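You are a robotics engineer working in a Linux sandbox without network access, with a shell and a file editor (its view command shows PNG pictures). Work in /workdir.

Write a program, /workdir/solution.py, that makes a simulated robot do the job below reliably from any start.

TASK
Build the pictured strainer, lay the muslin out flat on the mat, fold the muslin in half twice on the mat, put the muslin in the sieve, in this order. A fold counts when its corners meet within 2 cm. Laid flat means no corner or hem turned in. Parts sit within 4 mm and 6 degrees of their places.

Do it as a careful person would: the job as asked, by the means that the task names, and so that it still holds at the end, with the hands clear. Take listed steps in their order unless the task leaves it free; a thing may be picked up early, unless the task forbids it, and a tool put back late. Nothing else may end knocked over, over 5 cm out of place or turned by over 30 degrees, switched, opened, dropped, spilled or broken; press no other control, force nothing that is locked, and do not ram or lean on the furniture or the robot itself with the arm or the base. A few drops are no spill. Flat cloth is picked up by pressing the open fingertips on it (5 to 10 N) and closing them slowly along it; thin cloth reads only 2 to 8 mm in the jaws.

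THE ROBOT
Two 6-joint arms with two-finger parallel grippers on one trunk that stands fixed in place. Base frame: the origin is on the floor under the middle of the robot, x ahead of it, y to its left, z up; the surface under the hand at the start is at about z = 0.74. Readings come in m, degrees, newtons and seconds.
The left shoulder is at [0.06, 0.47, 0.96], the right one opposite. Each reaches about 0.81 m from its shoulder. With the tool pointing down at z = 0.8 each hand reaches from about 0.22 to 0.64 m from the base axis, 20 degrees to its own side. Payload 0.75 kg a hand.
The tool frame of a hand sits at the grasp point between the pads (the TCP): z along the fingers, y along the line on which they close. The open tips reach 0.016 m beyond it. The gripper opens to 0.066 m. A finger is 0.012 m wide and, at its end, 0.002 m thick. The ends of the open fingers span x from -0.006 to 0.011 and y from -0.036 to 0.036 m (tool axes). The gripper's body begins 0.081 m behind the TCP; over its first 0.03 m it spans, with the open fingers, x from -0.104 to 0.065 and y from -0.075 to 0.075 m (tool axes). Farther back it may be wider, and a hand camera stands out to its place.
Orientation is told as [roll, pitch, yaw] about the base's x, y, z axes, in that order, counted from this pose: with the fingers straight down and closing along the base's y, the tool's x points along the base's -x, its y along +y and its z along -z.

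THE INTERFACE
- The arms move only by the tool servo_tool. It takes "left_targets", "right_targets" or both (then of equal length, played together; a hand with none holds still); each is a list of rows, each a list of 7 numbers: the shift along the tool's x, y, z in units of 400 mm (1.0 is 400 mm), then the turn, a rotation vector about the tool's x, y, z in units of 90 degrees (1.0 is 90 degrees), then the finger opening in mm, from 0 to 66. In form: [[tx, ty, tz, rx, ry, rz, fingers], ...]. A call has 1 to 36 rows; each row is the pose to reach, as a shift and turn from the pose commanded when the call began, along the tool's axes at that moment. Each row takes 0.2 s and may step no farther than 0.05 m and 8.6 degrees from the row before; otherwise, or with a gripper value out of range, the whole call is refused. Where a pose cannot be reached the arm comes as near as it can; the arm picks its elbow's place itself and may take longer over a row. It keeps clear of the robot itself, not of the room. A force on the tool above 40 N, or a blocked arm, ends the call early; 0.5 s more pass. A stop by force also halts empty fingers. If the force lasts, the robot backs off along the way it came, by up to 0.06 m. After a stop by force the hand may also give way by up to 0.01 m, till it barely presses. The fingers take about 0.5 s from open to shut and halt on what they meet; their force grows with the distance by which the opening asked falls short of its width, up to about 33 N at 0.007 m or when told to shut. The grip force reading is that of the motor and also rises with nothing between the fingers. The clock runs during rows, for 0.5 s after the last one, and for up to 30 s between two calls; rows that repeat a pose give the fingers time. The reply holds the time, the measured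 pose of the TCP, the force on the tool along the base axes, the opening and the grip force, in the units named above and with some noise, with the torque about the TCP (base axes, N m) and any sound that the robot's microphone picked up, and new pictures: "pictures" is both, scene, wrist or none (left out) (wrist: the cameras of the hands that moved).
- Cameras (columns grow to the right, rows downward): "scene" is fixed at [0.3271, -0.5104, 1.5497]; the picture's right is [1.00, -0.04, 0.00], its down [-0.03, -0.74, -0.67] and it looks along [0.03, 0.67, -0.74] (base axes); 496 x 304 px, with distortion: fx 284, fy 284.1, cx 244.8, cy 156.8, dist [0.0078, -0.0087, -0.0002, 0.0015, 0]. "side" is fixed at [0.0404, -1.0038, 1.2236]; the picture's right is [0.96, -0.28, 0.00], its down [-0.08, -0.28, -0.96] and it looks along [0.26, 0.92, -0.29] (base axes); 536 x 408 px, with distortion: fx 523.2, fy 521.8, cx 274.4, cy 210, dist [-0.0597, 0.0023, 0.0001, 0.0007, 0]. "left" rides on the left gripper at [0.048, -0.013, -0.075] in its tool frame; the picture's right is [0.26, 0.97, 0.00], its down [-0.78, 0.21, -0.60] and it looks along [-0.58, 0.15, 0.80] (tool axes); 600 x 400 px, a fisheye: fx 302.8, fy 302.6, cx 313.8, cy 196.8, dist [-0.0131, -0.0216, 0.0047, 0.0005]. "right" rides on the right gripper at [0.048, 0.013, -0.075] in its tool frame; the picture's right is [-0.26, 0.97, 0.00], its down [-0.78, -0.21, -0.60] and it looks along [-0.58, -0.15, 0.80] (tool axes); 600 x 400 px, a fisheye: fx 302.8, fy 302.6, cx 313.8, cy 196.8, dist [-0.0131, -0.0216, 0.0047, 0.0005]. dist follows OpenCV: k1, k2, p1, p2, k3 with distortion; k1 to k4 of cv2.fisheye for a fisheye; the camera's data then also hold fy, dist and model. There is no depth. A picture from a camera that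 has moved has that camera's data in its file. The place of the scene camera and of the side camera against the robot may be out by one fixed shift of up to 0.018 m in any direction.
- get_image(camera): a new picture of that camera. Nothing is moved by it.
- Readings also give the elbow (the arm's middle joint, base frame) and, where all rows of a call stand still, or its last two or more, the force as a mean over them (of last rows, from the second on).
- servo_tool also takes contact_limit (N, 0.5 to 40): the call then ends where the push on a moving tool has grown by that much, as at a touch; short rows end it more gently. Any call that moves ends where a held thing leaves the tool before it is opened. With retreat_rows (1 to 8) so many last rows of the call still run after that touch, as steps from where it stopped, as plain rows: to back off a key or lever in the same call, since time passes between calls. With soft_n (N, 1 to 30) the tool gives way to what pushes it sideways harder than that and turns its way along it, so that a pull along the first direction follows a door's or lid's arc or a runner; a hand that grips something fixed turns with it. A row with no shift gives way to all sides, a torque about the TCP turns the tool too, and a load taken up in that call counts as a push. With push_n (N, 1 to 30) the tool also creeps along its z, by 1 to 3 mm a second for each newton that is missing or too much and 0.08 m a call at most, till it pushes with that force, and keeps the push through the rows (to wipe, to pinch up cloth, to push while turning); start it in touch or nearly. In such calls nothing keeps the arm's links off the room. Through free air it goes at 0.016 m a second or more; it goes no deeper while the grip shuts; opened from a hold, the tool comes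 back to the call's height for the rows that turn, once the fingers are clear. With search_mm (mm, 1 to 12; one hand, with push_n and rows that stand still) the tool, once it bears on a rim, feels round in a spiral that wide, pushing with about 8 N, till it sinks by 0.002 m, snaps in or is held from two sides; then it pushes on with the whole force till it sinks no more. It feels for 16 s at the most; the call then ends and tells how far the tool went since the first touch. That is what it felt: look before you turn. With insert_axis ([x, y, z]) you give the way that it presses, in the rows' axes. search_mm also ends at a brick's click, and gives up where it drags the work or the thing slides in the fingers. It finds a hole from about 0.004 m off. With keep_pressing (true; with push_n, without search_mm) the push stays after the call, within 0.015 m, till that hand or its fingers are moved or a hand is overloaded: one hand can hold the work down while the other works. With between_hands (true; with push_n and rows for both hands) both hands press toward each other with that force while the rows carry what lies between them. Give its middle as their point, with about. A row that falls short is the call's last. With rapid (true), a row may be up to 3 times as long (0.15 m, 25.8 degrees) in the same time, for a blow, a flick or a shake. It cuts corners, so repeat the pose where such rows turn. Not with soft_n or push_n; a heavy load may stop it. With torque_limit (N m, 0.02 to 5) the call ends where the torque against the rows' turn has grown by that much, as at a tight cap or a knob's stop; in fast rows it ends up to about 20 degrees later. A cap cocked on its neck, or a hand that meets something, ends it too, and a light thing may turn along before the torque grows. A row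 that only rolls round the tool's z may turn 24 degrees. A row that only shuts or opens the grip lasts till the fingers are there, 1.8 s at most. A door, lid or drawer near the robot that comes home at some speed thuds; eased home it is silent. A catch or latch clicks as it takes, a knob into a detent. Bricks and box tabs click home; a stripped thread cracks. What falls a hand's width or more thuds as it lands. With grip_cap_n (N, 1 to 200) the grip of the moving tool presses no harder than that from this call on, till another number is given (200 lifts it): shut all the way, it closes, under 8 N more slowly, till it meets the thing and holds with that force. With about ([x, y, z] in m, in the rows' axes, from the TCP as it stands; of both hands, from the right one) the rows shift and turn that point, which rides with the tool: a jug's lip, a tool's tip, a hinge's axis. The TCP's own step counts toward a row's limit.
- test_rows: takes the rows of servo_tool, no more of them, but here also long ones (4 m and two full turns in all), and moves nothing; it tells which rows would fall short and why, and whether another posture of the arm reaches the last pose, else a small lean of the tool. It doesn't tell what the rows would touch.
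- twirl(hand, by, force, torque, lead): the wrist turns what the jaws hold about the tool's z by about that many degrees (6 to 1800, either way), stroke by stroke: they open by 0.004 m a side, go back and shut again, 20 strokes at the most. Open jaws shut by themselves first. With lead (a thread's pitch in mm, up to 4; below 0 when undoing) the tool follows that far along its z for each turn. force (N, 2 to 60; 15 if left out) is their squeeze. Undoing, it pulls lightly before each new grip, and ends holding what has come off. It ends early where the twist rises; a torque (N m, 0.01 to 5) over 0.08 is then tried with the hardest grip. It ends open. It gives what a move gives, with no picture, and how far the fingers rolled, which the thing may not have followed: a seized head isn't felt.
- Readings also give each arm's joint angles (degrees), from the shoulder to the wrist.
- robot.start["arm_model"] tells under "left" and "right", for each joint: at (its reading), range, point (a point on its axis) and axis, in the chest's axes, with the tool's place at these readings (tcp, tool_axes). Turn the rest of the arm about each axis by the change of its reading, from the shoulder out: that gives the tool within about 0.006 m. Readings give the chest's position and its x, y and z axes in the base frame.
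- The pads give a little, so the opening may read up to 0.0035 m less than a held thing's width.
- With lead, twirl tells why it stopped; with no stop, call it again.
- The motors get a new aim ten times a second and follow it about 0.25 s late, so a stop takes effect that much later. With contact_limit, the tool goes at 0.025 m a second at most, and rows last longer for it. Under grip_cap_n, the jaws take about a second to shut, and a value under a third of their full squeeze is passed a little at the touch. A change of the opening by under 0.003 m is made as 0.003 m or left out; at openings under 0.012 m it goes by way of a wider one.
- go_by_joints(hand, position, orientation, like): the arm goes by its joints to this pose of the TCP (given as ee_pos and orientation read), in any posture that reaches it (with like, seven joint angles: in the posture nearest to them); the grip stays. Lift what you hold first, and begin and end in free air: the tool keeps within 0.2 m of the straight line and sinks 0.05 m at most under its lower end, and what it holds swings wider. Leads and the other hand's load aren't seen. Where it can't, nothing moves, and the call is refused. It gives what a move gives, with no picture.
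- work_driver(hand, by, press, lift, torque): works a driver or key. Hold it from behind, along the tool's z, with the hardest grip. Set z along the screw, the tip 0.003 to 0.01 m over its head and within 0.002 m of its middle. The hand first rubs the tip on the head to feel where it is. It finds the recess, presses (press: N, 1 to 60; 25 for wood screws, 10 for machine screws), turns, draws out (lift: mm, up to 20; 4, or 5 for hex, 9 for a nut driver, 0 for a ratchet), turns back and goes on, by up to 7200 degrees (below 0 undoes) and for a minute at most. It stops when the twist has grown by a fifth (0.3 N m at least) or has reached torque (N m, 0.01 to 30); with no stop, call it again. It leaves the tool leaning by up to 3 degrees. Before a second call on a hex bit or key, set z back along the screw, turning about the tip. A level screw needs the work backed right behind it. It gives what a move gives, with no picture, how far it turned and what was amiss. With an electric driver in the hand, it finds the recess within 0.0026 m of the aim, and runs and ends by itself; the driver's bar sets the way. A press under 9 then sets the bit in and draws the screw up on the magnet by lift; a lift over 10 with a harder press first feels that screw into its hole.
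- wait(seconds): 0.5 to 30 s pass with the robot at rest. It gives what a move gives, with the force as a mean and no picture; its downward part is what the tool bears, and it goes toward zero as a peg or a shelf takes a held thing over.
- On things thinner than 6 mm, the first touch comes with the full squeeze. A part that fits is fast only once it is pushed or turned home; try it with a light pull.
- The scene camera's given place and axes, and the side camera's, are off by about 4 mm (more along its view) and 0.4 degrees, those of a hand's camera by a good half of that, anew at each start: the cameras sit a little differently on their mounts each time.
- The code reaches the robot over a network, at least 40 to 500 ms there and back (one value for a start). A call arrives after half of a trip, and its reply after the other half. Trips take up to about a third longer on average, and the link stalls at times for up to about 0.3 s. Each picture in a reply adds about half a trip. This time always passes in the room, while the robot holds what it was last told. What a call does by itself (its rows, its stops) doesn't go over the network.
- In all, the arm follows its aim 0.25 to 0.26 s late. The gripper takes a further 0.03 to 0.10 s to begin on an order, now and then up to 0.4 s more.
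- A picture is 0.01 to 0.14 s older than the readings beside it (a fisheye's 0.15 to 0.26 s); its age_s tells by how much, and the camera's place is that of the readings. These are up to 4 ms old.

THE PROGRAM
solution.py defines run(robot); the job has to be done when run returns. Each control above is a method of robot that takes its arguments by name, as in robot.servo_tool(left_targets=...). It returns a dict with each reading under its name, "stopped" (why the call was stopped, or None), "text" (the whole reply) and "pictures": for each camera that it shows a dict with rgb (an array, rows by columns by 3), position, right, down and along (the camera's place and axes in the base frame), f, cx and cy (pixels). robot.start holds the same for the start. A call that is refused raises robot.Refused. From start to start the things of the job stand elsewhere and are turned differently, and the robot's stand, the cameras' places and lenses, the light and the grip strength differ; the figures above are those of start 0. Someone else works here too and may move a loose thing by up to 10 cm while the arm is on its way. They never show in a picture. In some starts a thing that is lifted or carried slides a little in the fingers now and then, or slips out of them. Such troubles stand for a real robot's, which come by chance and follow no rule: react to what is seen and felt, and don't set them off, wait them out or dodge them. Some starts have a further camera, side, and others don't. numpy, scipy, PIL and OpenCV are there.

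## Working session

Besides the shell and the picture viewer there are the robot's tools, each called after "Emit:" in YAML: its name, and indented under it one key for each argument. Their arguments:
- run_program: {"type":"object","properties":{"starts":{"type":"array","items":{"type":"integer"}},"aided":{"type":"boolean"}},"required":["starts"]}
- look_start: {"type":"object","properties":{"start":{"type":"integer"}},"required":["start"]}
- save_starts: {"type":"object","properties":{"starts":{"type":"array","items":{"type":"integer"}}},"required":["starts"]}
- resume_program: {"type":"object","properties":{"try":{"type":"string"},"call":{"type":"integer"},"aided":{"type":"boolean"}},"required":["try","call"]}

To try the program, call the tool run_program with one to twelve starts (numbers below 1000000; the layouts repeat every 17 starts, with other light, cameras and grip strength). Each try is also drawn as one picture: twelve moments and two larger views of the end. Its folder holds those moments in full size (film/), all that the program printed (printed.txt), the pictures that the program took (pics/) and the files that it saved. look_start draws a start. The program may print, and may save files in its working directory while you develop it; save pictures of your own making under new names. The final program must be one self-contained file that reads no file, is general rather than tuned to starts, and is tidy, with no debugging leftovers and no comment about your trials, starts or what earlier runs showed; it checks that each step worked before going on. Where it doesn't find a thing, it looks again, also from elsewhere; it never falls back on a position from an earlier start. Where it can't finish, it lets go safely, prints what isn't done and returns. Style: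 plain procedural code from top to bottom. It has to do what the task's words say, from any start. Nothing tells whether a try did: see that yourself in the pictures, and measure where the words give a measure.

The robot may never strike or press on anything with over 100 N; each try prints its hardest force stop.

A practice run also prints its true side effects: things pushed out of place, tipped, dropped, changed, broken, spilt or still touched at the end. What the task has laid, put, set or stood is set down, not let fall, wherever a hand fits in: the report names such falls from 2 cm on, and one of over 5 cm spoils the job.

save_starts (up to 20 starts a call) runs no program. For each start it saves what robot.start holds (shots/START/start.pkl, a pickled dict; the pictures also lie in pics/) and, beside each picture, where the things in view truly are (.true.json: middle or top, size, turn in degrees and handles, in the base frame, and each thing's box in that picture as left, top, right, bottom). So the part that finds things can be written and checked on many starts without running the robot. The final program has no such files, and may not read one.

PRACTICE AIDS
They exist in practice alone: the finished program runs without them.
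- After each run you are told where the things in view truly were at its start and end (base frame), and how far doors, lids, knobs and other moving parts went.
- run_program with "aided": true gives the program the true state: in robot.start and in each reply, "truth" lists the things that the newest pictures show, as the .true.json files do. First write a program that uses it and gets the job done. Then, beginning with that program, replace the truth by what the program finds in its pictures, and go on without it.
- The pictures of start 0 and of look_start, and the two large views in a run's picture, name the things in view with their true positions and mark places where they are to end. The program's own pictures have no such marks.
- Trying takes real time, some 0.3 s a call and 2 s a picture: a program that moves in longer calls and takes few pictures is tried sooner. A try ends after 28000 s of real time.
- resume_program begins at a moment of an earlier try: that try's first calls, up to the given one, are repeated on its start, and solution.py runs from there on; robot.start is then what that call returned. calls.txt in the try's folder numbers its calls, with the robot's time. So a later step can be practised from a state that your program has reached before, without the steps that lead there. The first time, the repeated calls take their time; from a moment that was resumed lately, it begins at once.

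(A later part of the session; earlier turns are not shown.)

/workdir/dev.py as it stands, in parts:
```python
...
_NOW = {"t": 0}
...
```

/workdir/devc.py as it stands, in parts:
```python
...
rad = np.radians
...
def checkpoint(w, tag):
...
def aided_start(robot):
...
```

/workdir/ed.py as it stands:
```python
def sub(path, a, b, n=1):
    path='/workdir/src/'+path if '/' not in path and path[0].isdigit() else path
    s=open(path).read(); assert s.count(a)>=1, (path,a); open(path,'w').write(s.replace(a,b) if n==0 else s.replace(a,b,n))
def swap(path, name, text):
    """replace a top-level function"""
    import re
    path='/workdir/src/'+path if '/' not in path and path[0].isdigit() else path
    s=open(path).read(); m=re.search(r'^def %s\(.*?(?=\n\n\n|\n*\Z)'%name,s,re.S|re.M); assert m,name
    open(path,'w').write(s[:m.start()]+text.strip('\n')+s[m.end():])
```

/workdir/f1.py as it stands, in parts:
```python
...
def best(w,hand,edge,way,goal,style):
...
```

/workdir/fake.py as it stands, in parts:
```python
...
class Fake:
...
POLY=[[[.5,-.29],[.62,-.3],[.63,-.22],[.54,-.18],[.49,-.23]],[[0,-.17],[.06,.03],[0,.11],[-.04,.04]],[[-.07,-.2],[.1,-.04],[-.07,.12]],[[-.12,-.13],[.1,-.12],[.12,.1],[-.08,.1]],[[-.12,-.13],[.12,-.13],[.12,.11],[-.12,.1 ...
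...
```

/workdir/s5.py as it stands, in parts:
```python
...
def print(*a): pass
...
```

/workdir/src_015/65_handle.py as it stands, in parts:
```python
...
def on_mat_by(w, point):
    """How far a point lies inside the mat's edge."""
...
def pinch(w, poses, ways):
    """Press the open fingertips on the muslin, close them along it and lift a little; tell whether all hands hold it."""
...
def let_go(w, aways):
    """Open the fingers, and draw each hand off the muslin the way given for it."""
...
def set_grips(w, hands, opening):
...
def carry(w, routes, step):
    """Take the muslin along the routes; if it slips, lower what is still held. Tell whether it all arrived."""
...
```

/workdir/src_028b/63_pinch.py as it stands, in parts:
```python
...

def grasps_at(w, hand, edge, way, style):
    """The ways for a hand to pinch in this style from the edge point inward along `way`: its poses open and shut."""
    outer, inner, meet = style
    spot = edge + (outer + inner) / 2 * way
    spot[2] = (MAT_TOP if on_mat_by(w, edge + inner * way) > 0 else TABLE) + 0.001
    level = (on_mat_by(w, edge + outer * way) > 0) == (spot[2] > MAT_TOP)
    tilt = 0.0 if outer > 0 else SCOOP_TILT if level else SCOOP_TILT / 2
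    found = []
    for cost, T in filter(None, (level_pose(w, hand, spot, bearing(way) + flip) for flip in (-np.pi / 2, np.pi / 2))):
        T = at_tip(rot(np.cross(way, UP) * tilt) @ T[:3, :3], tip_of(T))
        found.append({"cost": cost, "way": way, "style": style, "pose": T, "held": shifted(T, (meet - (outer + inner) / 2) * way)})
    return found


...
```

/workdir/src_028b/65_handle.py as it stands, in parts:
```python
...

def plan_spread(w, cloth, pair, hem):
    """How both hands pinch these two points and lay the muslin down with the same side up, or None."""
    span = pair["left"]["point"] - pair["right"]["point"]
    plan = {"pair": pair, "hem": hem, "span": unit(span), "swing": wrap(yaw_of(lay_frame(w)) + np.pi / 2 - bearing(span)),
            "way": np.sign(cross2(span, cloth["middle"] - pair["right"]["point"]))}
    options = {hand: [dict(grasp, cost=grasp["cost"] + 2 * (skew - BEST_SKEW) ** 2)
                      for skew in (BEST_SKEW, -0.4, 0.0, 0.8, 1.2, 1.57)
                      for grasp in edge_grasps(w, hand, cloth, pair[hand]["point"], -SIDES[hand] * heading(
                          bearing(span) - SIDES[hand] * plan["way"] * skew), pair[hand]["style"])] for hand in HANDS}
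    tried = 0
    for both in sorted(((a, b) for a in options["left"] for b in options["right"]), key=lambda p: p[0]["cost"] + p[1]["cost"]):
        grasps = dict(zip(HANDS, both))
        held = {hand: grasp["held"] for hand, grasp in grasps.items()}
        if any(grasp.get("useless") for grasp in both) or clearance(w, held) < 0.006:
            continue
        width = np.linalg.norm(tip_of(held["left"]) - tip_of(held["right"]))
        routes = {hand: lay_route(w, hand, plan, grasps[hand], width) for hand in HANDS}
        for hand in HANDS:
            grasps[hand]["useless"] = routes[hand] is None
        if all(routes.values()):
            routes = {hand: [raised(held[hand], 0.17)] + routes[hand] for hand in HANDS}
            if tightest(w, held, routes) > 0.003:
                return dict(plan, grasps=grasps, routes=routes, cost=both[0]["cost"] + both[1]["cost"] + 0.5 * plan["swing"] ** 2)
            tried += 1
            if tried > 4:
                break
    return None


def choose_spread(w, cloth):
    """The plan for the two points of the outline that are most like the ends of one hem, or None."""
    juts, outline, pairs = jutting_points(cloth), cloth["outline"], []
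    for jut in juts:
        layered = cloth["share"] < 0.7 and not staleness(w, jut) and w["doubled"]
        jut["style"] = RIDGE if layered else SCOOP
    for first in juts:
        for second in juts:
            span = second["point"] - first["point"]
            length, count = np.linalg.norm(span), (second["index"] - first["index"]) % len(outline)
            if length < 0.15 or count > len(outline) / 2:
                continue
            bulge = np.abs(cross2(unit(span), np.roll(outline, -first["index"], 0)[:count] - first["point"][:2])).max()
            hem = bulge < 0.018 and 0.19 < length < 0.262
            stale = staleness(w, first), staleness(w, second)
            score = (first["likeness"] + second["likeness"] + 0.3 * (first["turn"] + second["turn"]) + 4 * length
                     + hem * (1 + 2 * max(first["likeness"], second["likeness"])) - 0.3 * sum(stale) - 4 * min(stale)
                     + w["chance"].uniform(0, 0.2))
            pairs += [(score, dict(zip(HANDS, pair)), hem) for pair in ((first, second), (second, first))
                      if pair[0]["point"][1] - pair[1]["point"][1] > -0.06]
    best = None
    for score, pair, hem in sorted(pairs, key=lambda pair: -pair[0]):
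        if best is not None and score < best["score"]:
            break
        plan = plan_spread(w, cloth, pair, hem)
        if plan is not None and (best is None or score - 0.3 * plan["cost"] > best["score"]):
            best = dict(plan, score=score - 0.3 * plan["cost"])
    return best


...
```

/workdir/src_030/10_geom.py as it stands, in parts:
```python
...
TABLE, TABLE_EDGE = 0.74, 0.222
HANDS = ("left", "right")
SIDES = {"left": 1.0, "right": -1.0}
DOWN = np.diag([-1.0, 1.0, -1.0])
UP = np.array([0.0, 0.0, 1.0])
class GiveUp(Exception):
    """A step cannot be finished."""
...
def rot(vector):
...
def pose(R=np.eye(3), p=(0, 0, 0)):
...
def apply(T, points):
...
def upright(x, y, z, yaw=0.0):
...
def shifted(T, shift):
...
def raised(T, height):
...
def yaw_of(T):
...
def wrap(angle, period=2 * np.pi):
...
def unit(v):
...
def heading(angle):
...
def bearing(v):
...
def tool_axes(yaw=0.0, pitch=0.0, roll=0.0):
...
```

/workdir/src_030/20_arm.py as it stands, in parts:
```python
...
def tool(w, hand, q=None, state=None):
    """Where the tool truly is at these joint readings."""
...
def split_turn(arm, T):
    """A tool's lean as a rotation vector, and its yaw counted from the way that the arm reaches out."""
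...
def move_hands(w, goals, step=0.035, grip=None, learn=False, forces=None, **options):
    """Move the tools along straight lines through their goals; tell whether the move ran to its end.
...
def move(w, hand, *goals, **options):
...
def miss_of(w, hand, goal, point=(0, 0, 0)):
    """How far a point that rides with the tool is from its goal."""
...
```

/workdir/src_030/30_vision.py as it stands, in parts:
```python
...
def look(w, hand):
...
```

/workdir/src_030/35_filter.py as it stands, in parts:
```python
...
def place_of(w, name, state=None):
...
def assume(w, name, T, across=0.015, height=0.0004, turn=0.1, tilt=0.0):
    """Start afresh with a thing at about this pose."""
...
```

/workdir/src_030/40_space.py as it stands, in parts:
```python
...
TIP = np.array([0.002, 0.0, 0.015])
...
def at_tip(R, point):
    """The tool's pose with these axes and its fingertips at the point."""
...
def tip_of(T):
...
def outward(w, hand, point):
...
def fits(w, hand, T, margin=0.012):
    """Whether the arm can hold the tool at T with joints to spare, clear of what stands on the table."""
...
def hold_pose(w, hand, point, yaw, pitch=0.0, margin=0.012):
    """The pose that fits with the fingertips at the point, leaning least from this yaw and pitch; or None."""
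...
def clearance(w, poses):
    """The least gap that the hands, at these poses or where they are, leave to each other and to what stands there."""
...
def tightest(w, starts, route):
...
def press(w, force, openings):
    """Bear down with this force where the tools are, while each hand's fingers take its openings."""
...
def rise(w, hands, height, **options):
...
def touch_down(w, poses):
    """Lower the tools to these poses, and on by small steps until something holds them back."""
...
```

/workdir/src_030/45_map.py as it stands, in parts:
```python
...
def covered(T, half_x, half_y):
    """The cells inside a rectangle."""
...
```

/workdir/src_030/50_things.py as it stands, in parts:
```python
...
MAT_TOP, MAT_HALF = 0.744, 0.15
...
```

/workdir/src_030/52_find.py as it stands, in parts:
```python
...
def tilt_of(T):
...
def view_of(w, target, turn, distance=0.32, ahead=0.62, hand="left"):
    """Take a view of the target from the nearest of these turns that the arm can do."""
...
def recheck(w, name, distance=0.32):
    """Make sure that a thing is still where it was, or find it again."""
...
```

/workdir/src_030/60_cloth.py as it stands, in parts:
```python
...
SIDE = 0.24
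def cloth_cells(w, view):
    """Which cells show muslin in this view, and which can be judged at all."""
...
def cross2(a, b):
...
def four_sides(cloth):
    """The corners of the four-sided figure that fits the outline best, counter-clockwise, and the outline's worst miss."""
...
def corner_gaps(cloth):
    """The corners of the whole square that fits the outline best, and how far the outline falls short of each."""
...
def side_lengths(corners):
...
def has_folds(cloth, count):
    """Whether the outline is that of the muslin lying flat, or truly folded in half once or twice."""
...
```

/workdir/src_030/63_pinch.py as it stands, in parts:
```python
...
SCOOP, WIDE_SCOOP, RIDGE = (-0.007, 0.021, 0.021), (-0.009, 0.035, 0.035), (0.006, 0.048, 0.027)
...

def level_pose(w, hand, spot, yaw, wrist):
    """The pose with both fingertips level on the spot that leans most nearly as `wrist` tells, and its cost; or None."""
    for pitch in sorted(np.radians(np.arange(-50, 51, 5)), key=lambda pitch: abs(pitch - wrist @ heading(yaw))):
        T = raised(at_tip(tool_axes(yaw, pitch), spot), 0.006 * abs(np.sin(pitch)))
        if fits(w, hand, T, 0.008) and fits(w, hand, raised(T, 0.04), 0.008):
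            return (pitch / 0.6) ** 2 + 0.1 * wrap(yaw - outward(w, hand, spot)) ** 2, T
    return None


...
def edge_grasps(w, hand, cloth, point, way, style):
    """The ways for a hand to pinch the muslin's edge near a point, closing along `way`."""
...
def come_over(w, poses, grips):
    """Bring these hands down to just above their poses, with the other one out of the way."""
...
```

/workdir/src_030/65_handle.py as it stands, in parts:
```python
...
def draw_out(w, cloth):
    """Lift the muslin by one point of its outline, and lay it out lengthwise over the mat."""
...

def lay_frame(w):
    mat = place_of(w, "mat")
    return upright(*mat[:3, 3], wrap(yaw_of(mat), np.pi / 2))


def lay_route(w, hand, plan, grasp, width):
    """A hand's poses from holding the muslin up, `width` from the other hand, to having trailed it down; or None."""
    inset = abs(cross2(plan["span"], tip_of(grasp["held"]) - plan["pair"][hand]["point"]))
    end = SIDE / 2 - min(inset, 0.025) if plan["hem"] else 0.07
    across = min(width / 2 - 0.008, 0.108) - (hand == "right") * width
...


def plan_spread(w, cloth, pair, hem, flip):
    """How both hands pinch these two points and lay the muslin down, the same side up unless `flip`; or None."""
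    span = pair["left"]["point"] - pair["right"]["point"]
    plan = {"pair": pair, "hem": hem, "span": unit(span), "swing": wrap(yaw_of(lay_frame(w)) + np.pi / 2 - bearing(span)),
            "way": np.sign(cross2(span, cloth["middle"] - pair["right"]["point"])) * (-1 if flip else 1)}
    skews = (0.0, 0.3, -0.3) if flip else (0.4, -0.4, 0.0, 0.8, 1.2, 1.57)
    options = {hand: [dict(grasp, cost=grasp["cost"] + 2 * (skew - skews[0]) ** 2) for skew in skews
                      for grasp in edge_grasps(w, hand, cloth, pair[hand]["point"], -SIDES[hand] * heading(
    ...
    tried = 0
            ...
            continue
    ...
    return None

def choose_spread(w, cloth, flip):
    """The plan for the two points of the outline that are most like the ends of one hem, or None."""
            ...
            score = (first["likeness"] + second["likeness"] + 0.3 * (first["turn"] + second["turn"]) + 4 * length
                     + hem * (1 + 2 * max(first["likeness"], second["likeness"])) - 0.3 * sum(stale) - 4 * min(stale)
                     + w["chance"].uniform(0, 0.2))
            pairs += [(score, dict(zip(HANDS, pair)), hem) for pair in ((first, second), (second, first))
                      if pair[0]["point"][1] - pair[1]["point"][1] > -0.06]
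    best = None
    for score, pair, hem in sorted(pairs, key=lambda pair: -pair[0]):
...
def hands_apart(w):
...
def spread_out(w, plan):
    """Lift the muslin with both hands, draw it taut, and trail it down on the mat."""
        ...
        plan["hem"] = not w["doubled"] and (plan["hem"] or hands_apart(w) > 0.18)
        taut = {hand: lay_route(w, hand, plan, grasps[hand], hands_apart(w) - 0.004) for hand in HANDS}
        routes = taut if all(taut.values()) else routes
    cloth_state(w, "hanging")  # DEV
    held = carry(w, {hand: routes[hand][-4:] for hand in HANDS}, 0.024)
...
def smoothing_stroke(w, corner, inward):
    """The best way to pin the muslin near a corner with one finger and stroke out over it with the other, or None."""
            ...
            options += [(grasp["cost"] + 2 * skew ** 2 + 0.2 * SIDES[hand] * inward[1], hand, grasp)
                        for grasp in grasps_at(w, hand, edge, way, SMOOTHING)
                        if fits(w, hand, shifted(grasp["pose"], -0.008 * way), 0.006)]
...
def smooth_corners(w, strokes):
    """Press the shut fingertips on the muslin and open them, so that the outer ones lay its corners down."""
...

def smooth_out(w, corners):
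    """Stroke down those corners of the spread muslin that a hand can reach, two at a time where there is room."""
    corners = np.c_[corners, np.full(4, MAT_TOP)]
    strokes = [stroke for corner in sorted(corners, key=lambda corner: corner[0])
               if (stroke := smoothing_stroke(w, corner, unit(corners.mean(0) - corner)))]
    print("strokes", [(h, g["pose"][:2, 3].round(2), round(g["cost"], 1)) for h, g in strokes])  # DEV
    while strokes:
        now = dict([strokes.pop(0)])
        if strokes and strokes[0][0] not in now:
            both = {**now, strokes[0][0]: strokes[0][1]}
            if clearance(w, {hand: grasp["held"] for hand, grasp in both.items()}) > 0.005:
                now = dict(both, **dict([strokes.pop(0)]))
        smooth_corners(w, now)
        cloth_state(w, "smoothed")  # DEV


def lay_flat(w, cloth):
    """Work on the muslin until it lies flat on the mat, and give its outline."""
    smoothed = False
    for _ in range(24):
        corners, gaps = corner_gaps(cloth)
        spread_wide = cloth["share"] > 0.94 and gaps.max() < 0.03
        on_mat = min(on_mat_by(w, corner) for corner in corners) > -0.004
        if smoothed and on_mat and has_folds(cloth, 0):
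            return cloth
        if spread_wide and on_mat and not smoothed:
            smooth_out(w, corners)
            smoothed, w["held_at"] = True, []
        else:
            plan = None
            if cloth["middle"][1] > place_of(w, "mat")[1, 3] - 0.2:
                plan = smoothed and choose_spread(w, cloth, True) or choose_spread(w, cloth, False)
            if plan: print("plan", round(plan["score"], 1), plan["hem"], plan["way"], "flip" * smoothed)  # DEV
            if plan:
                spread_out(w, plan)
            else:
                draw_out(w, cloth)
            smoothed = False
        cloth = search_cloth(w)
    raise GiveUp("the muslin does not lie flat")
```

```bash
cd /workdir; cp -r src src_038; cat > e1.py <<'E'
from ed import *
F='65_handle.py'
swap(F,'lay_frame','''
def lay_frame(w):
    """Where the muslin is to lie: on the mat, turned and shifted a little toward where the hands reach its corners best."""
    mat = place_of(w, "mat")
    yaw = wrap(yaw_of(mat), np.pi / 2)
    turn = np.clip(0.4 * yaw, -0.14, 0.14)
    return upright(*mat[:3, 3], yaw - turn) @ pose(p=[0.0, 0.1 * abs(turn) - 0.017, 0.0])
''')
swap(F,'lay_route','''
def lay_route(w, hand, plan, grasp, width, drag=0.0):
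    """A hand's poses from holding the muslin up, `width` from the other hand, to having trailed it down; or None."""
    inset = abs(cross2(plan["span"], tip_of(grasp["held"]) - plan["pair"][hand]["point"]))
    end = SIDE / 2 - min(inset, 0.025) if plan["hem"] else 0.07
    across = min(width / 2, 0.116) - (hand == "right") * width
    yaw = split_turn(w[hand], grasp["held"])[2] + plan["swing"]
    route = [hold_pose(w, hand, apply(lay_frame(w), [plan["way"] * (end - behind), across, height]), yaw)
             for behind, height in ((0.27 + drag, 0.27), (0.235 + drag, 0.19), (0.065 + drag / 2, 0.045), (0.0, 0.003))]
    if all(T is not None and abs(split_turn(w[hand], T)[2] - yaw) < 1 for T in route) and tip_of(route[0])[0] > TABLE_EDGE * (drag > 0):
        return route
    return None
''')
sub(F,'def plan_spread(w, cloth, pair, hem, flip):','def plan_spread(w, cloth, pair, hem):')
sub(F,'lay the muslin down, the same side up unless `flip`; or None','lay the muslin down, the same side up; or None')
sub(F,' * (-1 if flip else 1)}','}')
sub(F,'''    skews = (0.0, 0.3, -0.3) if flip else (0.4, -0.4, 0.0, 0.8, 1.2, 1.57)
''','')
sub(F,'2 * (skew - skews[0]) ** 2) for skew in skews','2 * (skew - 0.4) ** 2) for skew in (0.4, -0.4, 0.0, 0.8, 1.2, 1.57)')
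sub(F,'def choose_spread(w, cloth, flip):','def choose_spread(w, cloth):')
sub(F,'plan_spread(w, cloth, pair, hem, flip)','plan_spread(w, cloth, pair, hem)')
sub(F,''' - 0.3 * sum(stale) - 4 * min(stale)
                     + w["chance"].uniform(0, 0.2))
''',''' - 0.3 * sum(stale) - 4 * min(stale)
                     + w["chance"].uniform(0, 0.2))
            if hem and cloth["share"] > 0.8:
                score += 3 * np.exp(-(min(length - SIDE, 0) / 0.012) ** 2) + 3 * min(stale)
''')
sub(F,'''        taut = {hand: lay_route(w, hand, plan, grasps[hand], hands_apart(w) - 0.004) for hand in HANDS}
        routes = taut if all(taut.values()) else routes
''','''        for drag in (0.07, 0.05, 0.03, 0.0) if plan["hem"] else (0.0,):
            taut = {hand: lay_route(w, hand, plan, grasps[hand], hands_apart(w) - 0.004, drag) for hand in HANDS}
            if all(taut.values()) and tightest(w, {hand: tool(w, hand) for hand in HANDS}, taut) > 0:
                routes = taut
                print("drag", drag)  # DEV
                break
''')
swap(F,'smooth_out','''
def smooth_out(w, corners):
    """Stroke down these corners, each given with its way into the muslin; two at a time where there is room."""
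    strokes = list(filter(None, (smoothing_stroke(w, *corner) for corner in sorted(corners, key=lambda corner: corner[0][0]))))
    print("strokes", [(h, g["pose"][:2, 3].round(2), round(g["cost"], 1)) for h, g in strokes])  # DEV
    while strokes:
        now = dict([strokes.pop(0)])
        if strokes and strokes[0][0] not in now:
            both = {**now, strokes[0][0]: strokes[0][1]}
            if clearance(w, {hand: grasp["held"] for hand, grasp in both.items()}) > 0.005:
                now = dict(both, **dict([strokes.pop(0)]))
        smooth_corners(w, now)
        cloth_state(w, "smoothed")  # DEV
''')
swap(F,'lay_flat','''
def lay_flat(w, cloth):
    """Work on the muslin until it lies flat on the mat, and give its outline."""
    smoothed, near_misses = False, 0
    for _ in range(30):
        corners, gaps = corner_gaps(cloth)
        corners = np.c_[corners, np.full(4, MAT_TOP)]
        on_mat = min(on_mat_by(w, corner) for corner in corners) > -0.01
        if on_mat and has_folds(cloth, 0):
            return cloth
        near_misses += cloth["share"] > 0.9 and not smoothed
        small = 0.005 < gaps.max() < (0.017 if near_misses < 3 else 0.03) and cloth["share"] > 0.96
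        smoothed = on_mat and small and not smoothed
        if smoothed:
            smooth_out(w, [(corner, unit(corners.mean(0) - corner)) for corner in corners[gaps > 0.005]])
        else:
            in_reach = cloth["middle"][1] > place_of(w, "mat")[1, 3] - 0.2
            plan = choose_spread(w, cloth) if in_reach and near_misses < 7 else None
            if plan: print("plan", round(plan["score"], 1), plan["hem"], plan["way"], round(plan["swing"], 1))  # DEV
            if plan:
                spread_out(w, plan)
            else:
                draw_out(w, cloth)
                near_misses = 0
        cloth = search_cloth(w)
    raise GiveUp("the muslin does not lie flat")
''')
E
python3 e1.py; cat > src/70_fold.py <<'E'


# ---------------------------------------------------------------- folding
# A fold is told by its two ends: for each, the corner that moves and the resting corner on which it is to land.

END_SCOOP, CARRY_SCOOP = (-0.008, 0.024, 0.024), (-0.008, 0.024, 0.024)
OVERLAP, ROLL, END_INSET = 0.002, 0.004, 0.024
BACK, RELEASE = 0.6, 0.0


def corners_of(cloth):
    return np.c_[four_sides(cloth)[0], np.full(4, MAT_TOP)]


def fold_ends(cloth, toward):
    """The corners that move and the ones that rest in a fold toward this direction, in matching order."""
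    a, b, c, d = max((np.roll(corners_of(cloth), -k, 0) for k in range(4)), key=lambda own: unit(own[2] - own[1] + own[3] - own[0]) @ toward)
    return np.array([a, b]), np.array([d, c])


def turning_route(w, hand, grasp, start, goal):
    """How far back the fingers can point, and the poses that turn the muslin's point `start` over onto `goal`; or None."""
    way, first = unit(goal - start), tip_of(grasp["held"])
    span = goal - start + (OVERLAP - 2 * (first - start) @ way) * way
    twist = 2 * wrap(bearing(way) - bearing(grasp["way"]))
    hinge = np.cross(UP, rot(UP * twist) @ grasp["way"])
    for back in np.arange(BACK, -0.65, -0.07):
        route = [at_tip(rot(hinge * back * share) @ rot(UP * twist * share) @ grasp["held"][:3, :3],
                        first + span * (1 - np.cos(np.pi * share)) / 2 + UP * (0.008 * share + 0.38 * (span @ way) * np.sin(np.pi * share)))
                 for share in np.linspace(0.1, 1.0, 10)]
        if all(fits(w, hand, T, 0.003) for T in route[::-1]):
            return back, route
    return None


def turns_at(w, hand, cloth, start, goal, across, inset, style):
    """The ways for a hand to scoop up the edge `inset` from the corner `start` and turn it over, the best first."""
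    way, turns = unit(goal - start), []
    for skew in (0.0, 0.25, 0.5, 0.75):
        point = start + max(inset - 0.012 * skew, 0.0) * across
        for grasp in edge_grasps(w, hand, cloth, point, np.cos(skew) * way + np.sin(skew) * across, style):
            if found := turning_route(w, hand, grasp, start, goal):
                turns.append({"cost": grasp["cost"] + 3 * skew ** 2 - 1.5 * found[0], "grasp": grasp, "route": found[1],
                              "start": start, "goal": goal, "point": point, "across": across, "back": found[0], "skew": skew})
    return sorted(turns, key=lambda turn: turn["cost"])


def layer_left(w, hand, edge, way):
    """Whether the hand's camera still sees muslin lying where the edge was lifted from."""
    cloth, seen = cloth_cells(w, look(w, hand))
    zone = seen & covered(upright(*(edge + 0.014 * way), bearing(way)), 0.009, 0.02)
    print("zone", zone.sum(), (cloth & zone).sum())  # DEV
    return (cloth & zone).sum() > 0.2 * zone.sum()


def turn_over(w, turns, layers):
    """Pinch the muslin's edge, carry it over and set it down; put it back if it slips or a layer stays behind."""
    grasps = {hand: turn["grasp"] for hand, turn in turns.items()}
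    print("turn", *[(h, t["grasp"]["style"], t["skew"], round(t["back"], 2), np.degrees(split_turn(w[h], t["grasp"]["pose"])).round()) for h, t in turns.items()])  # DEV
    if not pinch(w, grasps):
        return False
    routes = {hand: (turning_route(w, hand, grasps[hand], turn["start"], turn["goal"]) or (0, turn["route"]))[1] for hand, turn in turns.items()}
    held = carry(w, {hand: route[:3] for hand, route in routes.items()}, 0.014)
    cloth_state(w, "lifted")  # DEV
    if not held or layers > 1 and any(layer_left(w, hand, turn["point"], grasps[hand]["way"]) for hand, turn in turns.items()):
        carry(w, {hand: route[1::-1] + [raised(grasps[hand]["held"], 0.004)] for hand, route in routes.items()}, 0.014)
        let_go(w, {hand: -grasp["way"] for hand, grasp in grasps.items()}, 0.0)
        smooth_out(w, [(turn["point"], grasps[hand]["way"]) for hand, turn in turns.items()])
        return False
    carry(w, {hand: route[3:] for hand, route in routes.items()}, 0.014)
    if max(np.linalg.norm(miss_of(w, hand, route[-1], TIP)) for hand, route in routes.items()) > 0.003:
        move_hands(w, {hand: route[-1:] for hand, route in routes.items()}, step=0.008, learn=True)
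    print("turned", *[(h, miss_of(w, h, r[-1], TIP) * 1e3, tip_of(r[-1]), w[h]["opening"]) for h, r in routes.items()]); cloth_state(w, "down")  # DEV
    set_grips(w, turns, 12.0)
    ways, away = {hand: unit(turn["goal"] - turn["start"]) for hand, turn in turns.items()}, {}
    for hand, route in routes.items():
        drawn = shifted(route[-1], RELEASE * ways[hand]) if RELEASE else route[-1] @ pose(p=[0, 0, -0.035])
        away[hand] = [drawn, raised(drawn, 0.04)]
    move_hands(w, away, step=0.012, grip=12.0)
    cloth_state(w, "released")  # DEV
    smooth_out(w, [(turn["goal"] + turn["point"] - turn["start"] - 0.004 * turn["across"], unit(0.25 * turn["across"] - ways[hand])) for hand, turn in turns.items()])
    return True


def overlaps(cloth, moved, resting):
    """For both ends of a fold: where its crease ends, and how far the top layer reaches beyond the corner under it."""
    way = unit((resting - moved).sum(0))
    crease, edge = fold_ends(cloth, way)
    seen = (edge - resting) @ way
    reckoned = (2 * crease - moved - resting) @ way - ROLL
    across = unit(resting[1] - resting[0])
    out = (edge - resting) @ across * [-1, 1]
    print("overlaps seen", seen * 1e3, "reckoned", reckoned * 1e3, "out", out * 1e3, "miss", four_sides(cloth)[1])  # DEV
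    ahead = np.where(seen > 0.004, seen, np.minimum(reckoned, seen))
    return crease, ahead[:, None] * way + (max(out[1], 0) - max(out[0], 0)) * across


def drag_top(w, point, shift):
    """Press the shut fingertips on the top layer at this point, and draw it along by the shift."""
    options = [(tilt_of(T @ pose(DOWN)), hand, T) for hand in HANDS
               if (T := hold_pose(w, hand, point + shift / 2, outward(w, hand, point), margin=0.02)) is not None]
    if options:
        _, hand, T = min(options, key=lambda option: option[0] - 0.1 * SIDES[option[1]] * point[1])
        T = shifted(T, 0.002 * UP - shift / 2)
        come_over(w, {hand: T}, {hand: [0.0]})
        touch_down(w, {hand: T})
        goal = shifted(tool(w, hand), shift)
        move(w, hand, goal, step=0.004, forces={hand: -3.0 * UP + 1.0 * unit(shift)})
        print("dragged", hand, shift * 1e3, miss_of(w, hand, goal, TIP) * 1e3, w[hand]["force"])  # DEV
        rise(w, [hand], 0.05)
        cloth_state(w, "dragged")  # DEV


def true_up(w, moved, resting):
    """Draw the top layer of a fresh fold along until its corners lie on the ones under them; give the outline."""
    way = unit((resting - moved).sum(0))
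    for attempt in range(3):
        cloth = search_cloth(w)
        crease, misses = overlaps(cloth, moved, resting)
        misses -= OVERLAP * way
        sizes = np.linalg.norm(misses, axis=1)
        if attempt == 2 or not 0.007 < sizes.max() < 0.04:
            break
        for end in np.flatnonzero(sizes > 0.006):
            inward = unit(resting[1 - end] - resting[end])
            point = crease[end] + 0.045 * way if misses[end] @ way > 0.004 else resting[end] + misses[end] - 0.022 * way
            drag_top(w, point + 0.022 * inward, -misses[end])
    return cloth


def fold_first(w, cloth):
    """Take the flat muslin's far corners with both hands and lay them on the near ones; give its outline."""
    moved, resting = fold_ends(cloth, -heading(0.0))
    ends = dict(zip(HANDS, np.argsort(-moved[:, 1])))
    options = [turns_at(w, hand, cloth, moved[end], resting[end], unit(moved[1 - end] - moved[end]), 0.012, SCOOP)
               for hand, end in ends.items()]
    for both in sorted(((a, b) for a in options[0] for b in options[1]), key=lambda both: both[0]["cost"] + both[1]["cost"]):
        turns = dict(zip(HANDS, both))
        if tightest(w, {hand: turn["grasp"]["pose"] for hand, turn in turns.items()}, {hand: turn["route"] for hand, turn in turns.items()}) > 0.002:
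            w["_fold"] = moved, resting  # DEV
            if turn_over(w, turns, 1):
                w["open_side"], w["doubled"] = unit((resting - moved).sum(0)), True
                return true_up(w, moved, resting)
            break
    return search_cloth(w)


def fold_second(w, cloth, style):
    """Scoop up both layers near the loose corners at one end of the doubled muslin, and lay them on the other end."""
    plans = []
    for hand, side, cost in (("left", -1, 0.0), ("left", 1, 1.0), ("right", 1, 1.0)):
        moved, resting = fold_ends(cloth, side * np.cross(w["open_side"], UP))
        end = np.argmax(moved @ w["open_side"])
        plans += [(turn["cost"] + cost, hand, turn, moved, resting) for turn in
                  turns_at(w, hand, cloth, moved[end], resting[end], unit(moved[1 - end] - moved[end]), END_INSET, style)[:1]]
    if plans:
        _, hand, turn, moved, resting = min(plans, key=lambda plan: plan[0])
        w["_fold"] = moved, resting  # DEV
        if turn_over(w, {hand: turn}, 2):
            w["open_end"] = unit((resting - moved).sum(0))
            return true_up(w, moved, resting)
    return search_cloth(w)


def sieve_route(w, grasp):
    """The left hand's poses that take the hanging muslin over the sieve and trail it in, and the way it trails; or None."""
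    sieve, routes = place_of(w, "sieve"), []
    floor, first_yaw = sieve[:3, 3] - UP * 0.03, split_turn(w["left"], grasp["held"])[2]
    for way in (heading(yaw_of(sieve) + k * np.pi / 2) for k in range(4)):
        yaw = first_yaw + wrap(bearing(way) - bearing(-grasp["way"]))
        points = [floor + way * ahead + UP * height for ahead, height in
                  ((-0.055, 0.18), (-0.055, 0.122), (-0.02, 0.098), (0.025, 0.055), (0.046, 0.014))]
        route = [hold_pose(w, "left", np.r_[tip_of(grasp["held"])[:2], points[0][2]], first_yaw)]
        route += [hold_pose(w, "left", point, yaw, margin=-1.0) for point in points]
        if all(T is not None for T in route) and all(abs(split_turn(w["left"], T)[2] - yaw) < 1 for T in route[1:]):
            routes.append((abs(yaw - first_yaw) + 4 * tilt_of(route[-1] @ pose(DOWN)), route, way))
    return min(routes, key=lambda option: option[0])[1:] if routes else None


def put_in_sieve(w, cloth):
    """Scoop up the folded muslin by its last fold and lay it in the sieve; tell whether it arrived."""
    crease, edge = fold_ends(cloth, w["open_end"])
    grasps = edge_grasps(w, "left", cloth, crease.mean(0), unit((edge - crease).sum(0)), CARRY_SCOOP)
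    for grasp in sorted(grasps, key=lambda grasp: grasp["cost"]):
        plan = sieve_route(w, grasp)
        if plan is not None and pinch(w, {"left": grasp}):
            route, way = plan
            held = carry(w, {"left": route[:1]}, 0.025) and carry(w, {"left": route[1:2]}, 0.025)
            cloth_state(w, "hanging")  # DEV
            held = held and carry(w, {"left": route[2:]}, 0.012)
            cloth_state(w, "down")  # DEV
            set_grips(w, ["left"], 16.0)
            move(w, "left", shifted(tool(w, "left"), 0.006 * way + 0.02 * UP), raised(tool(w, "left"), 0.1), grip=16.0, step=0.02)
            return held
    return False
E
cat > t21.py <<'E'

def pairs_state(w, tag):
    c = w["true_corners"]
    if "_fold" not in w or c is None: return
    moved, resting = w["_fold"]; way = unit((resting - moved).sum(0)); ac = unit(resting[1] - resting[0])
    if w.get("_fid") is not moved:
        w["_fid"] = moved; c0 = w["_c0"]; o = np.argsort(c0 @ way); mv, rs = o[:2], o[2:]
        w["_n2"] = np.linalg.norm(moved[0] - moved[1]) < .18
        key = (lambda i: c0[i] @ ac) if not w["_n2"] else (lambda i: i in w["_upper"])
        w["_pairs"] = sorted(mv, key=key), sorted(rs, key=key)
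        if not w["_n2"]: w["_upper"] = list(mv)
    mv, rs = w["_pairs"]; F = np.array([way, ac * (np.sign(ac @ w["open_side"]) if w["_n2"] else 1), UP]); I = lambda v: "%4.0f%4.0f%3.0f" % tuple(v * 1e3)
    if w["_n2"]:
        o = c[rs[0]] * [1, 1, 0] + UP * .744; d = np.linalg.norm(c[:, None] - c[None], axis=2).max(); d2 = np.linalg.norm(c[:, None, :2] - c[None, :, :2], axis=2).max()
        print("F2 %-9s U2%s | U1%s | L1%s | spread %.0f planar %.0f" % (tag, I(F @ (c[rs[1]] - o)), I(F @ (c[mv[1]] - o)), I(F @ (c[mv[0]] - o)), d * 1e3, d2 * 1e3))
    else:
        print("F1 %-9s" % tag, " | ".join(I(F @ (c[m] - c[r] * [1, 1, 0] - UP * .744)) for m, r in zip(mv, rs)), " lower moved", " | ".join(I(F @ (c[r] - w["_c0"][r])) for r in rs))
_cloth_state = cloth_state
def cloth_state(w, tag=""):
    c = _cloth_state(w, tag)
    if w.get("_folding"): pairs_state(w, tag)
    return c
_turn_over = turn_over
def turn_over(w, turns, layers):
    w["_c0"] = w["true_corners"].copy(); w["_folding"] = True; pairs_state(w, "before")
    return _turn_over(w, turns, layers)
class Late(Exception): pass
_search = search_cloth
def search_cloth(w):
    c = _search(w); checkpoint(w, "seen"); w["_last"] = c
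    if _NOW["t"] > w["_until"]: raise Late()
    return c
def loosely(cloth, n):
    s = np.sort(side_lengths(four_sides(cloth)[0])); return np.abs(s - (.12, .12, .24 / n, .24 / n)).max() < .04
def into_sieve(w, cloth):
    if w["_built"]: recheck(w, "sieve")
    else:
        sv = w["true_sieve"]; assume(w, "sieve", upright(*sv["centre"][:2], sv["centre"][2] + .017, rad(sv["yaw"])))
    print("SIEVE", put_in_sieve(w, cloth)); cloth_state(w, "end")
    for turn in (.5,): view_of(w, place_of(w, "sieve")[:3, 3], turn, .25); cloth_state(w, "end")
def probe(w, cloth):
    c = corners_of(cloth); o = max(c, key=lambda p: p @ (w["open_side"] + w["open_end"])); inward = unit(c.mean(0) - o)
    hand = "right" if w["open_end"][1] < 0 else "left"; T = hold_pose(w, hand, o, outward(w, hand, o))
    if T is None: return
    come_over(w, {hand: shifted(T, .07 * inward)}, {hand: [0.]})
    for far in (.07, .04, .02, .01, -.015):
        P = shifted(T, far * inward); move(w, hand, raised(P, .022), step=.015); touch_down(w, {hand: raised(P, .002)}); press(w, 4., {hand: [0., 0.]})
        print("PROBE", far, (tip_of(tool(w, hand)) - o) * 1e3, w[hand]["force"], round(on_mat_by(w, tip_of(P)), 3)); rise(w, [hand], .022, step=.015)
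    rise(w, [hand], .06); cloth_state(w, "probed")
def flatten(w, limit):
    w["_until"] = _NOW["t"] + limit; w["_folding"] = False
    try: cloth = lay_flat(w, search_cloth(w)); print("FLAT")
    except Late:
        cloth = w["_last"]; print("LATE")
        if cloth["share"] < .95: return
    w["_until"] = 1e9; return cloth
def run(robot):
    global BACK, RELEASE, END_INSET, SCOOP_TILT
    w = aided_start(robot); w["_built"] = False; v = w["var"]
    cloth = flatten(w, 430)
    if cloth is None: return
    BACK, RELEASE = [(.6, 0.), (0., 0.), (.3, .03)][v % 3]; print("VAR1", BACK, RELEASE)
    for _ in range(2):
        if cloth["share"] > .9: cloth = fold_first(w, cloth)
    print("FOLD1", has_folds(cloth, 1))
    END_INSET, first = [(.022, (-.008, .024, .024)), (.04, (-.008, .024, .024)), (.022, (-.008, .036, .036)), (.04, (-.008, .036, .036))][v // 3 % 4]
    RELEASE = .03 * (v % 2); BACK = .6; print("VAR2", END_INSET, first, RELEASE)
    for style, SCOOP_TILT in ((first, .1), ((-.008, .036, .036), .1), ((-.008, .048, .048), .06)):
        if loosely(cloth, 1): cloth = fold_second(w, cloth, style)
    SCOOP_TILT = .06; print("FOLD2", has_folds(cloth, 2))
    if loosely(cloth, 2): probe(w, cloth); into_sieve(w, cloth)
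E
./mk t21.py; cat > fake5.py <<'E'
"""whole cloth job on the stand-in: fake5.py K..."""
import fake,sys,os,numpy as np
from fake import *
def rect(c,a,hx,hy): return (apply(upright(*c[:2],0,a),[[-hx,-hy,0],[hx,-hy,0],[hx,hy,0],[-hx,hy,0]])[:,:2])
def hook(name,fn):
    if name not in G: return
    f=G[name]
    def g(w,*a,**k):
        r=f(w,*a,**k);fn(w,r,*a);return r
    G[name]=g
S={}
def setp(w,p): F=S['F'];F.polys=[np.array(p)-F.T['mat'][0]['centre'][:2]];F.n=1
M=lambda w:place_of(w,'mat')[:2,3]
hook('draw_out',lambda w,r,*a:setp(w,np.array(POLY[2])+M(w)))
hook('spread_out',lambda w,r,*a:setp(w,rect(lay_frame(w)[:2,3],yaw_of(lay_frame(w)),.121,.121)))
def turned(w,r,*a):
    m,s=w['_fold'];k=(m+s)/2;e=s+.012*unit(s-m)*np.array([[1],[0]]);setp(w,np.array([k[0],k[1],e[1],e[0]])[:,:2])
hook('turn_over',turned)
G['layer_left']=lambda *a:False
class F3(Fake):
    def servo_tool(s,**k):
        n=s.n;r=Fake.servo_tool(s,**k);s.n=n;return r
os.makedirs('/tmp/fk',exist_ok=True);os.chdir('/tmp/fk')
for k in map(int,sys.argv[1:]):
    G['_LOG'].clear();G['_OUT'].clear();G['_NOW']['t']=0;print('start',k);S['F']=F3(k,POLY);G['run'](S['F'])
    print('\n'.join(l[:230] for l in G['_OUT'] if any(t in l for t in os.environ.get('SHOW','] turn ,FOLD,TIGHT,strokes,] drag ,SIEVE').split(','))))
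E
time python3 fake5.py 0 1
```

```text
start 0
wall 10 cpu 10 [167 445.9] F2 end       U2  63  56 23 | U1 -12 138 -3 | L1 -49  78 -3 | spread 139 planar 139
[ 40 105.4] drag 0.0
[ 45 122.3] turn ('left', (-0.007, 0.021, 0.021), 0.0, np.float64(0.39), array([ -1.,   3., -81.])) ('right', (-0.007, 0.021, 0.021), 0.25, np.float64(0.32), array([15.,  2., 85.]))
[ 55 148.5] strokes [('left', array([0.3 , 0.09]), np.float64(0.0)), ('right', array([ 0.34, -0.12]), np.float64(0.1))]
[ 94 254.8] FOLD1 True
[ 94 254.8] turn ('left', (-0.008, 0.024, 0.024), 0.0, np.float64(-0.17), array([-6., -1.,  7.]))
[105 286.7] strokes [('right', array([ 0.32, -0.1 ]), np.float64(0.1))]
[126 353.4] FOLD2 True
[166 443.0] SIEVE True
start 1
CLASH call 88 [ 0.29   -0.0011]
CLASH call 91 [ 0.4197 -0.001 ]
CLASH call 92 [ 0.4039 -0.0027]
wall 9 cpu 9 [160 427.0] F2 end       U2  63 -92 23 | U1  -6-139 -3 | L1 -45 -55 -3 | spread 139 planar 139
[ 39 102.5] drag 0.0
[ 44 119.2] turn ('left', (-0.007, 0.021, 0.021), 0.0, np.float64(0.0), array([ -0.,   3., -88.])) ('right', (-0.007, 0.021, 0.021), 0.0, np.float64(0.0), array([15.,  4., 91.]))
[ 54 145.2] strokes [('left', array([0.31, 0.13]), np.float64(0.1)), ('right', array([ 0.32, -0.07]), np.float64(0.1))]
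[ 87 236.9] FOLD1 True
[ 87 236.9] turn ('left', (-0.008, 0.024, 0.024), 0.0, np.float64(0.04), array([-6.,  0., -1.]))
[ 98 268.4] strokes [('right', array([ 0.31, -0.06]), np.float64(0.2))]
[119 335.1] FOLD2 True
[159 424.3] SIEVE True
real	0m19.275s
user	0m18.459s
sys	0m0.584s
```

```bash
cd /workdir; cat > e2.py <<'E'
from ed import *
F='63_pinch.py'
swap(F,'level_pose','''
def level_pose(w, hand, spot, yaw, tilt):
    """The most upright pose with both fingertips on the spot, tipped by the rotation vector `tilt`, and its cost; or None."""
    for pitch in sorted(np.radians(np.arange(-50, 51, 5)), key=abs):
        T = raised(at_tip(rot(tilt) @ tool_axes(yaw, pitch), spot), 0.006 * abs(np.sin(pitch)))
        if fits(w, hand, T, 0.006) and fits(w, hand, raised(T, 0.04), 0.006):
            return (pitch / 0.6) ** 2 + 0.1 * wrap(yaw - outward(w, hand, spot)) ** 2, T
    return None
''')
swap(F,'grasps_at','''
def grasps_at(w, hand, edge, way, style):
    """The ways for a hand to pinch in this style from the edge point inward along `way`: its poses open and shut."""
    outer, inner, meet = style
    spot = edge + (outer + inner) / 2 * way
    spot[2] = (MAT_TOP if on_mat_by(w, edge + inner * way) > 0 else TABLE) + 0.001
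    level = (on_mat_by(w, edge + outer * way) > 0) == (spot[2] > MAT_TOP)
    tilt = np.cross(way, UP) * (0.0 if outer > 0 else SCOOP_TILT if level else SCOOP_TILT / 2)
    return [{"cost": cost, "way": way, "style": style, "pose": T, "held": shifted(T, (meet - (outer + inner) / 2) * way)}
            for cost, T in filter(None, (level_pose(w, hand, spot, bearing(way) + flip, tilt) for flip in (-np.pi / 2, np.pi / 2)))]
''')
sub('65_handle.py','tip_of(route[0])[0] > TABLE_EDGE * (drag > 0)','(drag == 0 or tip_of(route[0])[0] > TABLE_EDGE - 0.027)')
E
python3 e2.py; ./mk t21.py; (SHOW='] turn ,TIGHT,] drag ,SIEVE' python3 fake5.py 1 2 3 4 5 6 7 8 > /tmp/a.txt & SHOW='] turn ,TIGHT,] drag ,SIEVE' python3 fake5.py 9 10 11 12 13 14 15 16 > /tmp/b.txt; wait); cat /tmp/a.txt /tmp/b.txt | sed 's/np.float64//g; s/array//g' | grep -v ^wall | cut -c1-170
```

```text
start 1
[ 39 102.5] drag 0.0
[ 44 119.2] turn ('left', (-0.007, 0.021, 0.021), 0.0, (0.0), ([ -0.,   3., -88.])) ('right', (-0.007, 0.021, 0.021), 0.0, (0.0), ([20.,  4., 91.]))
[ 87 236.9] turn ('left', (-0.008, 0.024, 0.024), 0.25, (0.25), ([ -1., -21.,  14.]))
[159 424.5] SIEVE True
start 2
[ 40 105.0] drag 0.0
[ 45 122.1] turn ('left', (-0.007, 0.021, 0.021), 0.25, (0.3), ([-10.,   3., -87.])) ('right', (-0.007, 0.021, 0.021), 0.0, (0.3), ([ 6.,  2., 79.]))
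[ 81 223.9] turn ('left', (-0.008, 0.024, 0.024), 0.0, (0.25), ([ -6.,   1., -14.]))
[152 405.2] SIEVE True
start 3
[ 40 104.8] drag 0.0
[ 45 121.5] turn ('left', (-0.007, 0.021, 0.021), 0.25, (0.32), ([-15.,   1., -79.])) ('right', (-0.007, 0.021, 0.021), 0.0, (0.6), ([15.,  2., 85.]))
[ 82 224.8] turn ('left', (-0.008, 0.024, 0.024), 0.0, (-0.1), ([-6.,  1., -7.]))
[153 410.7] SIEVE True
start 4
[ 40 104.0] drag 0.0
[ 45 120.9] turn ('left', (-0.007, 0.021, 0.021), 0.0, (0.0), ([-10.,   5., -96.])) ('right', (-0.007, 0.021, 0.021), 0.0, (0.0), ([15.,  2., 83.]))
[ 82 224.0] turn ('left', (-0.008, 0.024, 0.024), 0.0, (-0.1), ([ -3.,  16., -10.]))
[153 409.5] SIEVE True
start 5
CLASH call 54 [ 0.0096 -0.0101]
[ 40 105.8] drag 0.0
[ 45 122.7] turn ('left', (-0.007, 0.021, 0.021), 0.0, (0.3), ([ -0.,   3., -82.])) ('right', (-0.007, 0.021, 0.021), 0.25, (0.3), ([15.,  2., 83.]))
[ 88 240.8] turn ('left', (-0.008, 0.024, 0.024), 0.0, (-0.17), ([-6., -0.,  5.]))
[160 429.2] SIEVE True
start 6
[ 40 104.6] drag 0.0
[ 45 121.3] turn ('left', (-0.007, 0.021, 0.021), 0.0, (0.39), ([ -0.,   3., -89.])) ('right', (-0.007, 0.021, 0.021), 0.0, (0.46), ([15.,  4., 90.]))
[ 82 225.2] turn ('left', (-0.008, 0.036, 0.036), 0.25, (0.25), ([-4., -6., 12.]))
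[154 412.2] SIEVE True
start 7
[ 40 105.2] drag 0.0
[ 45 121.9] turn ('left', (-0.007, 0.021, 0.021), 0.0, (0.0), ([ -0.,   3., -89.])) ('right', (-0.007, 0.021, 0.021), 0.25, (0.0), ([25., -3., 76.]))
[ 82 225.8] turn ('left', (-0.008, 0.036, 0.036), 0.0, (0.18), ([-6.,  0., -2.]))
[153 409.5] SIEVE True
start 8
CLASH call 53 [ 0.0043 -0.0033]
[ 39 102.3] drag 0.0
[ 44 119.0] turn ('left', (-0.007, 0.021, 0.021), 0.0, (0.16), ([ -0.,   3., -86.])) ('right', (-0.007, 0.021, 0.021), 0.0, (0.3), ([15.,  4., 94.]))
[ 93 251.5] turn ('left', (-0.008, 0.036, 0.036), 0.0, (0.11), ([-6., -0.,  1.]))
[165 438.9] SIEVE True
start 9
[ 39 106.3] drag 0.0
[ 44 123.2] turn ('left', (-0.007, 0.021, 0.021), 0.25, (0.39), ([ -6.,   2., -80.])) ('right', (-0.007, 0.021, 0.021), 0.0, (0.6), ([20.,  2., 85.]))
[ 81 227.5] turn ('left', (-0.008, 0.036, 0.036), 0.25, (0.32), ([ -4., -11.,   8.]))
[152 411.4] SIEVE True
start 10
[ 40 105.2] drag 0.0
[ 45 122.1] turn ('left', (-0.007, 0.021, 0.021), 0.0, (0.0), ([-10.,   5., -96.])) ('right', (-0.007, 0.021, 0.021), 0.0, (0.0), ([  0.,   3., -97.]))
[ 83 236.3] turn ('left', (-0.008, 0.036, 0.036), 0.0, (0.04), ([-6.,  1., -9.]))
[154 422.4] SIEVE True
start 11
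[ 39 103.7] drag 0.0
[ 44 120.4] turn ('left', (-0.007, 0.021, 0.021), 0.0, (0.3), ([-10.,   3., -88.])) ('right', (-0.007, 0.021, 0.021), 0.25, (0.3), ([15., -0., 76.]))
[ 81 223.9] turn ('left', (-0.008, 0.036, 0.036), 0.0, (-0.03), ([-6.,  0., -2.]))
[152 408.4] SIEVE True
start 12
[ 39 101.9] drag 0.0
[ 44 118.8] turn ('left', (-0.007, 0.021, 0.021), 0.0, (0.6), ([ -1.,   3., -78.])) ('right', (-0.007, 0.021, 0.021), 0.5, (0.53), ([ 44., -10.,  72.]))
[ 81 224.1] turn ('left', (-0.008, 0.024, 0.024), 0.0, (-0.03), ([-6., -1.,  9.]))
[153 410.5] SIEVE True
start 13
[ 40 108.4] drag 0.0
[ 45 125.3] turn ('left', (-0.007, 0.021, 0.021), 0.0, (-0.28), ([-10.,   4., -94.])) ('right', (-0.007, 0.021, 0.021), 0.0, (0.0), ([ 5.,  3., 85.]))
[ 82 229.0] turn ('left', (-0.008, 0.024, 0.024), 0.5, (0.39), ([  0., -16.,  23.]))
[153 416.7] SIEVE True
start 14
CLASH call 54 [ 0.0665 -0.0086]
[ 40 105.8] drag 0.0
[ 45 122.7] turn ('left', (-0.007, 0.021, 0.021), 0.0, (0.3), ([ -1.,   3., -77.])) ('right', (-0.007, 0.021, 0.021), 0.25, (0.3), ([35.,  2., 87.]))
[ 82 226.0] turn ('left', (-0.008, 0.024, 0.024), 0.0, (-0.1), ([-6., -1., 10.]))
[154 414.0] SIEVE True
start 15
CLASH call 54 [ 0.019  -0.0002]
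[ 40 105.8] drag 0.0
[ 45 122.5] turn ('left', (-0.007, 0.021, 0.021), 0.0, (0.53), ([ -0.,   3., -86.])) ('right', (-0.007, 0.021, 0.021), 0.25, (0.32), ([15.,  1., 79.]))
[ 82 226.2] turn ('left', (-0.008, 0.024, 0.024), 0.0, (-0.17), ([-6., -0.,  1.]))
[153 412.1] SIEVE True
start 16
[ 40 105.8] drag 0.0
[ 45 122.5] turn ('left', (-0.007, 0.021, 0.021), 0.0, (0.0), ([-15.,   4., -94.])) ('right', (-0.007, 0.021, 0.021), 0.0, (0.0), ([20.,  2., 85.]))
[ 82 225.6] turn ('left', (-0.008, 0.024, 0.024), 0.0, (0.04), ([-6.,  1., -7.]))
[153 410.7] SIEVE True
```

```bash
cd /workdir; cat > e3.py <<'E'
from ed import *
F='70_fold.py'
sub(F,'''        if all(fits(w, hand, T, 0.003) for T in route[::-1]):
''','''        route.append(shifted(route[-1], RELEASE * way) if RELEASE else route[-1] @ pose(p=[0, 0, -0.035]))
        if all(fits(w, hand, T, 0.003) for T in route[::-1]):
''')
sub(F,'''    carry(w, {hand: route[3:] for hand, route in routes.items()}, 0.014)
    if max(np.linalg.norm(miss_of(w, hand, route[-1], TIP)) for hand, route in routes.items()) > 0.003:
        move_hands(w, {hand: route[-1:] for hand, route in routes.items()}, step=0.008, learn=True)
    print("turned", *[(h, miss_of(w, h, r[-1], TIP) * 1e3, tip_of(r[-1]), w[h]["opening"])''','''    carry(w, {hand: route[3:-1] for hand, route in routes.items()}, 0.014)
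    if max(np.linalg.norm(miss_of(w, hand, route[-2], TIP)) for hand, route in routes.items()) > 0.003:
        move_hands(w, {hand: route[-2:-1] for hand, route in routes.items()}, step=0.008, learn=True)
    print("turned", *[(h, miss_of(w, h, r[-2], TIP) * 1e3, tip_of(r[-2]), w[h]["opening"])''')
sub(F,'''    ways, away = {hand: unit(turn["goal"] - turn["start"]) for hand, turn in turns.items()}, {}
    for hand, route in routes.items():
        drawn = shifted(route[-1], RELEASE * ways[hand]) if RELEASE else route[-1] @ pose(p=[0, 0, -0.035])
        away[hand] = [drawn, raised(drawn, 0.04)]
    move_hands(w, away, step=0.012, grip=12.0)
''','''    ways = {hand: unit(turn["goal"] - turn["start"]) for hand, turn in turns.items()}
    move_hands(w, {hand: [route[-1], raised(route[-1], 0.04)] for hand, route in routes.items()}, step=0.012, grip=12.0)
''')
E
python3 e3.py; ./mk t21.py; (SHOW='TIGHT,SIEVE' python3 fake5.py 5 8 > /tmp/a.txt & SHOW='TIGHT,SIEVE' python3 fake5.py 14 15 > /tmp/b.txt; wait); cat /tmp/a.txt /tmp/b.txt | cut -c1-170
```

```text
start 5
wall 10 cpu 9 [161 431.7] F2 end       U2  65  54 23 | U1  -8 139 -3 | L1 -47  79 -3 | spread 139 planar 139
[160 429.0] SIEVE True
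start 8
wall 10 cpu 9 [166 441.8] F2 end       U2  67 -89 23 | U1  -1-139 -3 | L1 -43 -57 -3 | spread 139 planar 139
[165 438.9] SIEVE True
start 14
wall 9 cpu 9 [155 416.3] F2 end       U2  60  59 23 | U1 -20 137 -3 | L1 -54  75 -3 | spread 139 planar 139
[154 413.8] SIEVE True
start 15
wall 9 cpu 9 [154 414.2] F2 end       U2  67 -90 23 | U1  -1-139 -3 | L1 -42 -57 -3 | spread 139 planar 139
[153 411.7] SIEVE True
```

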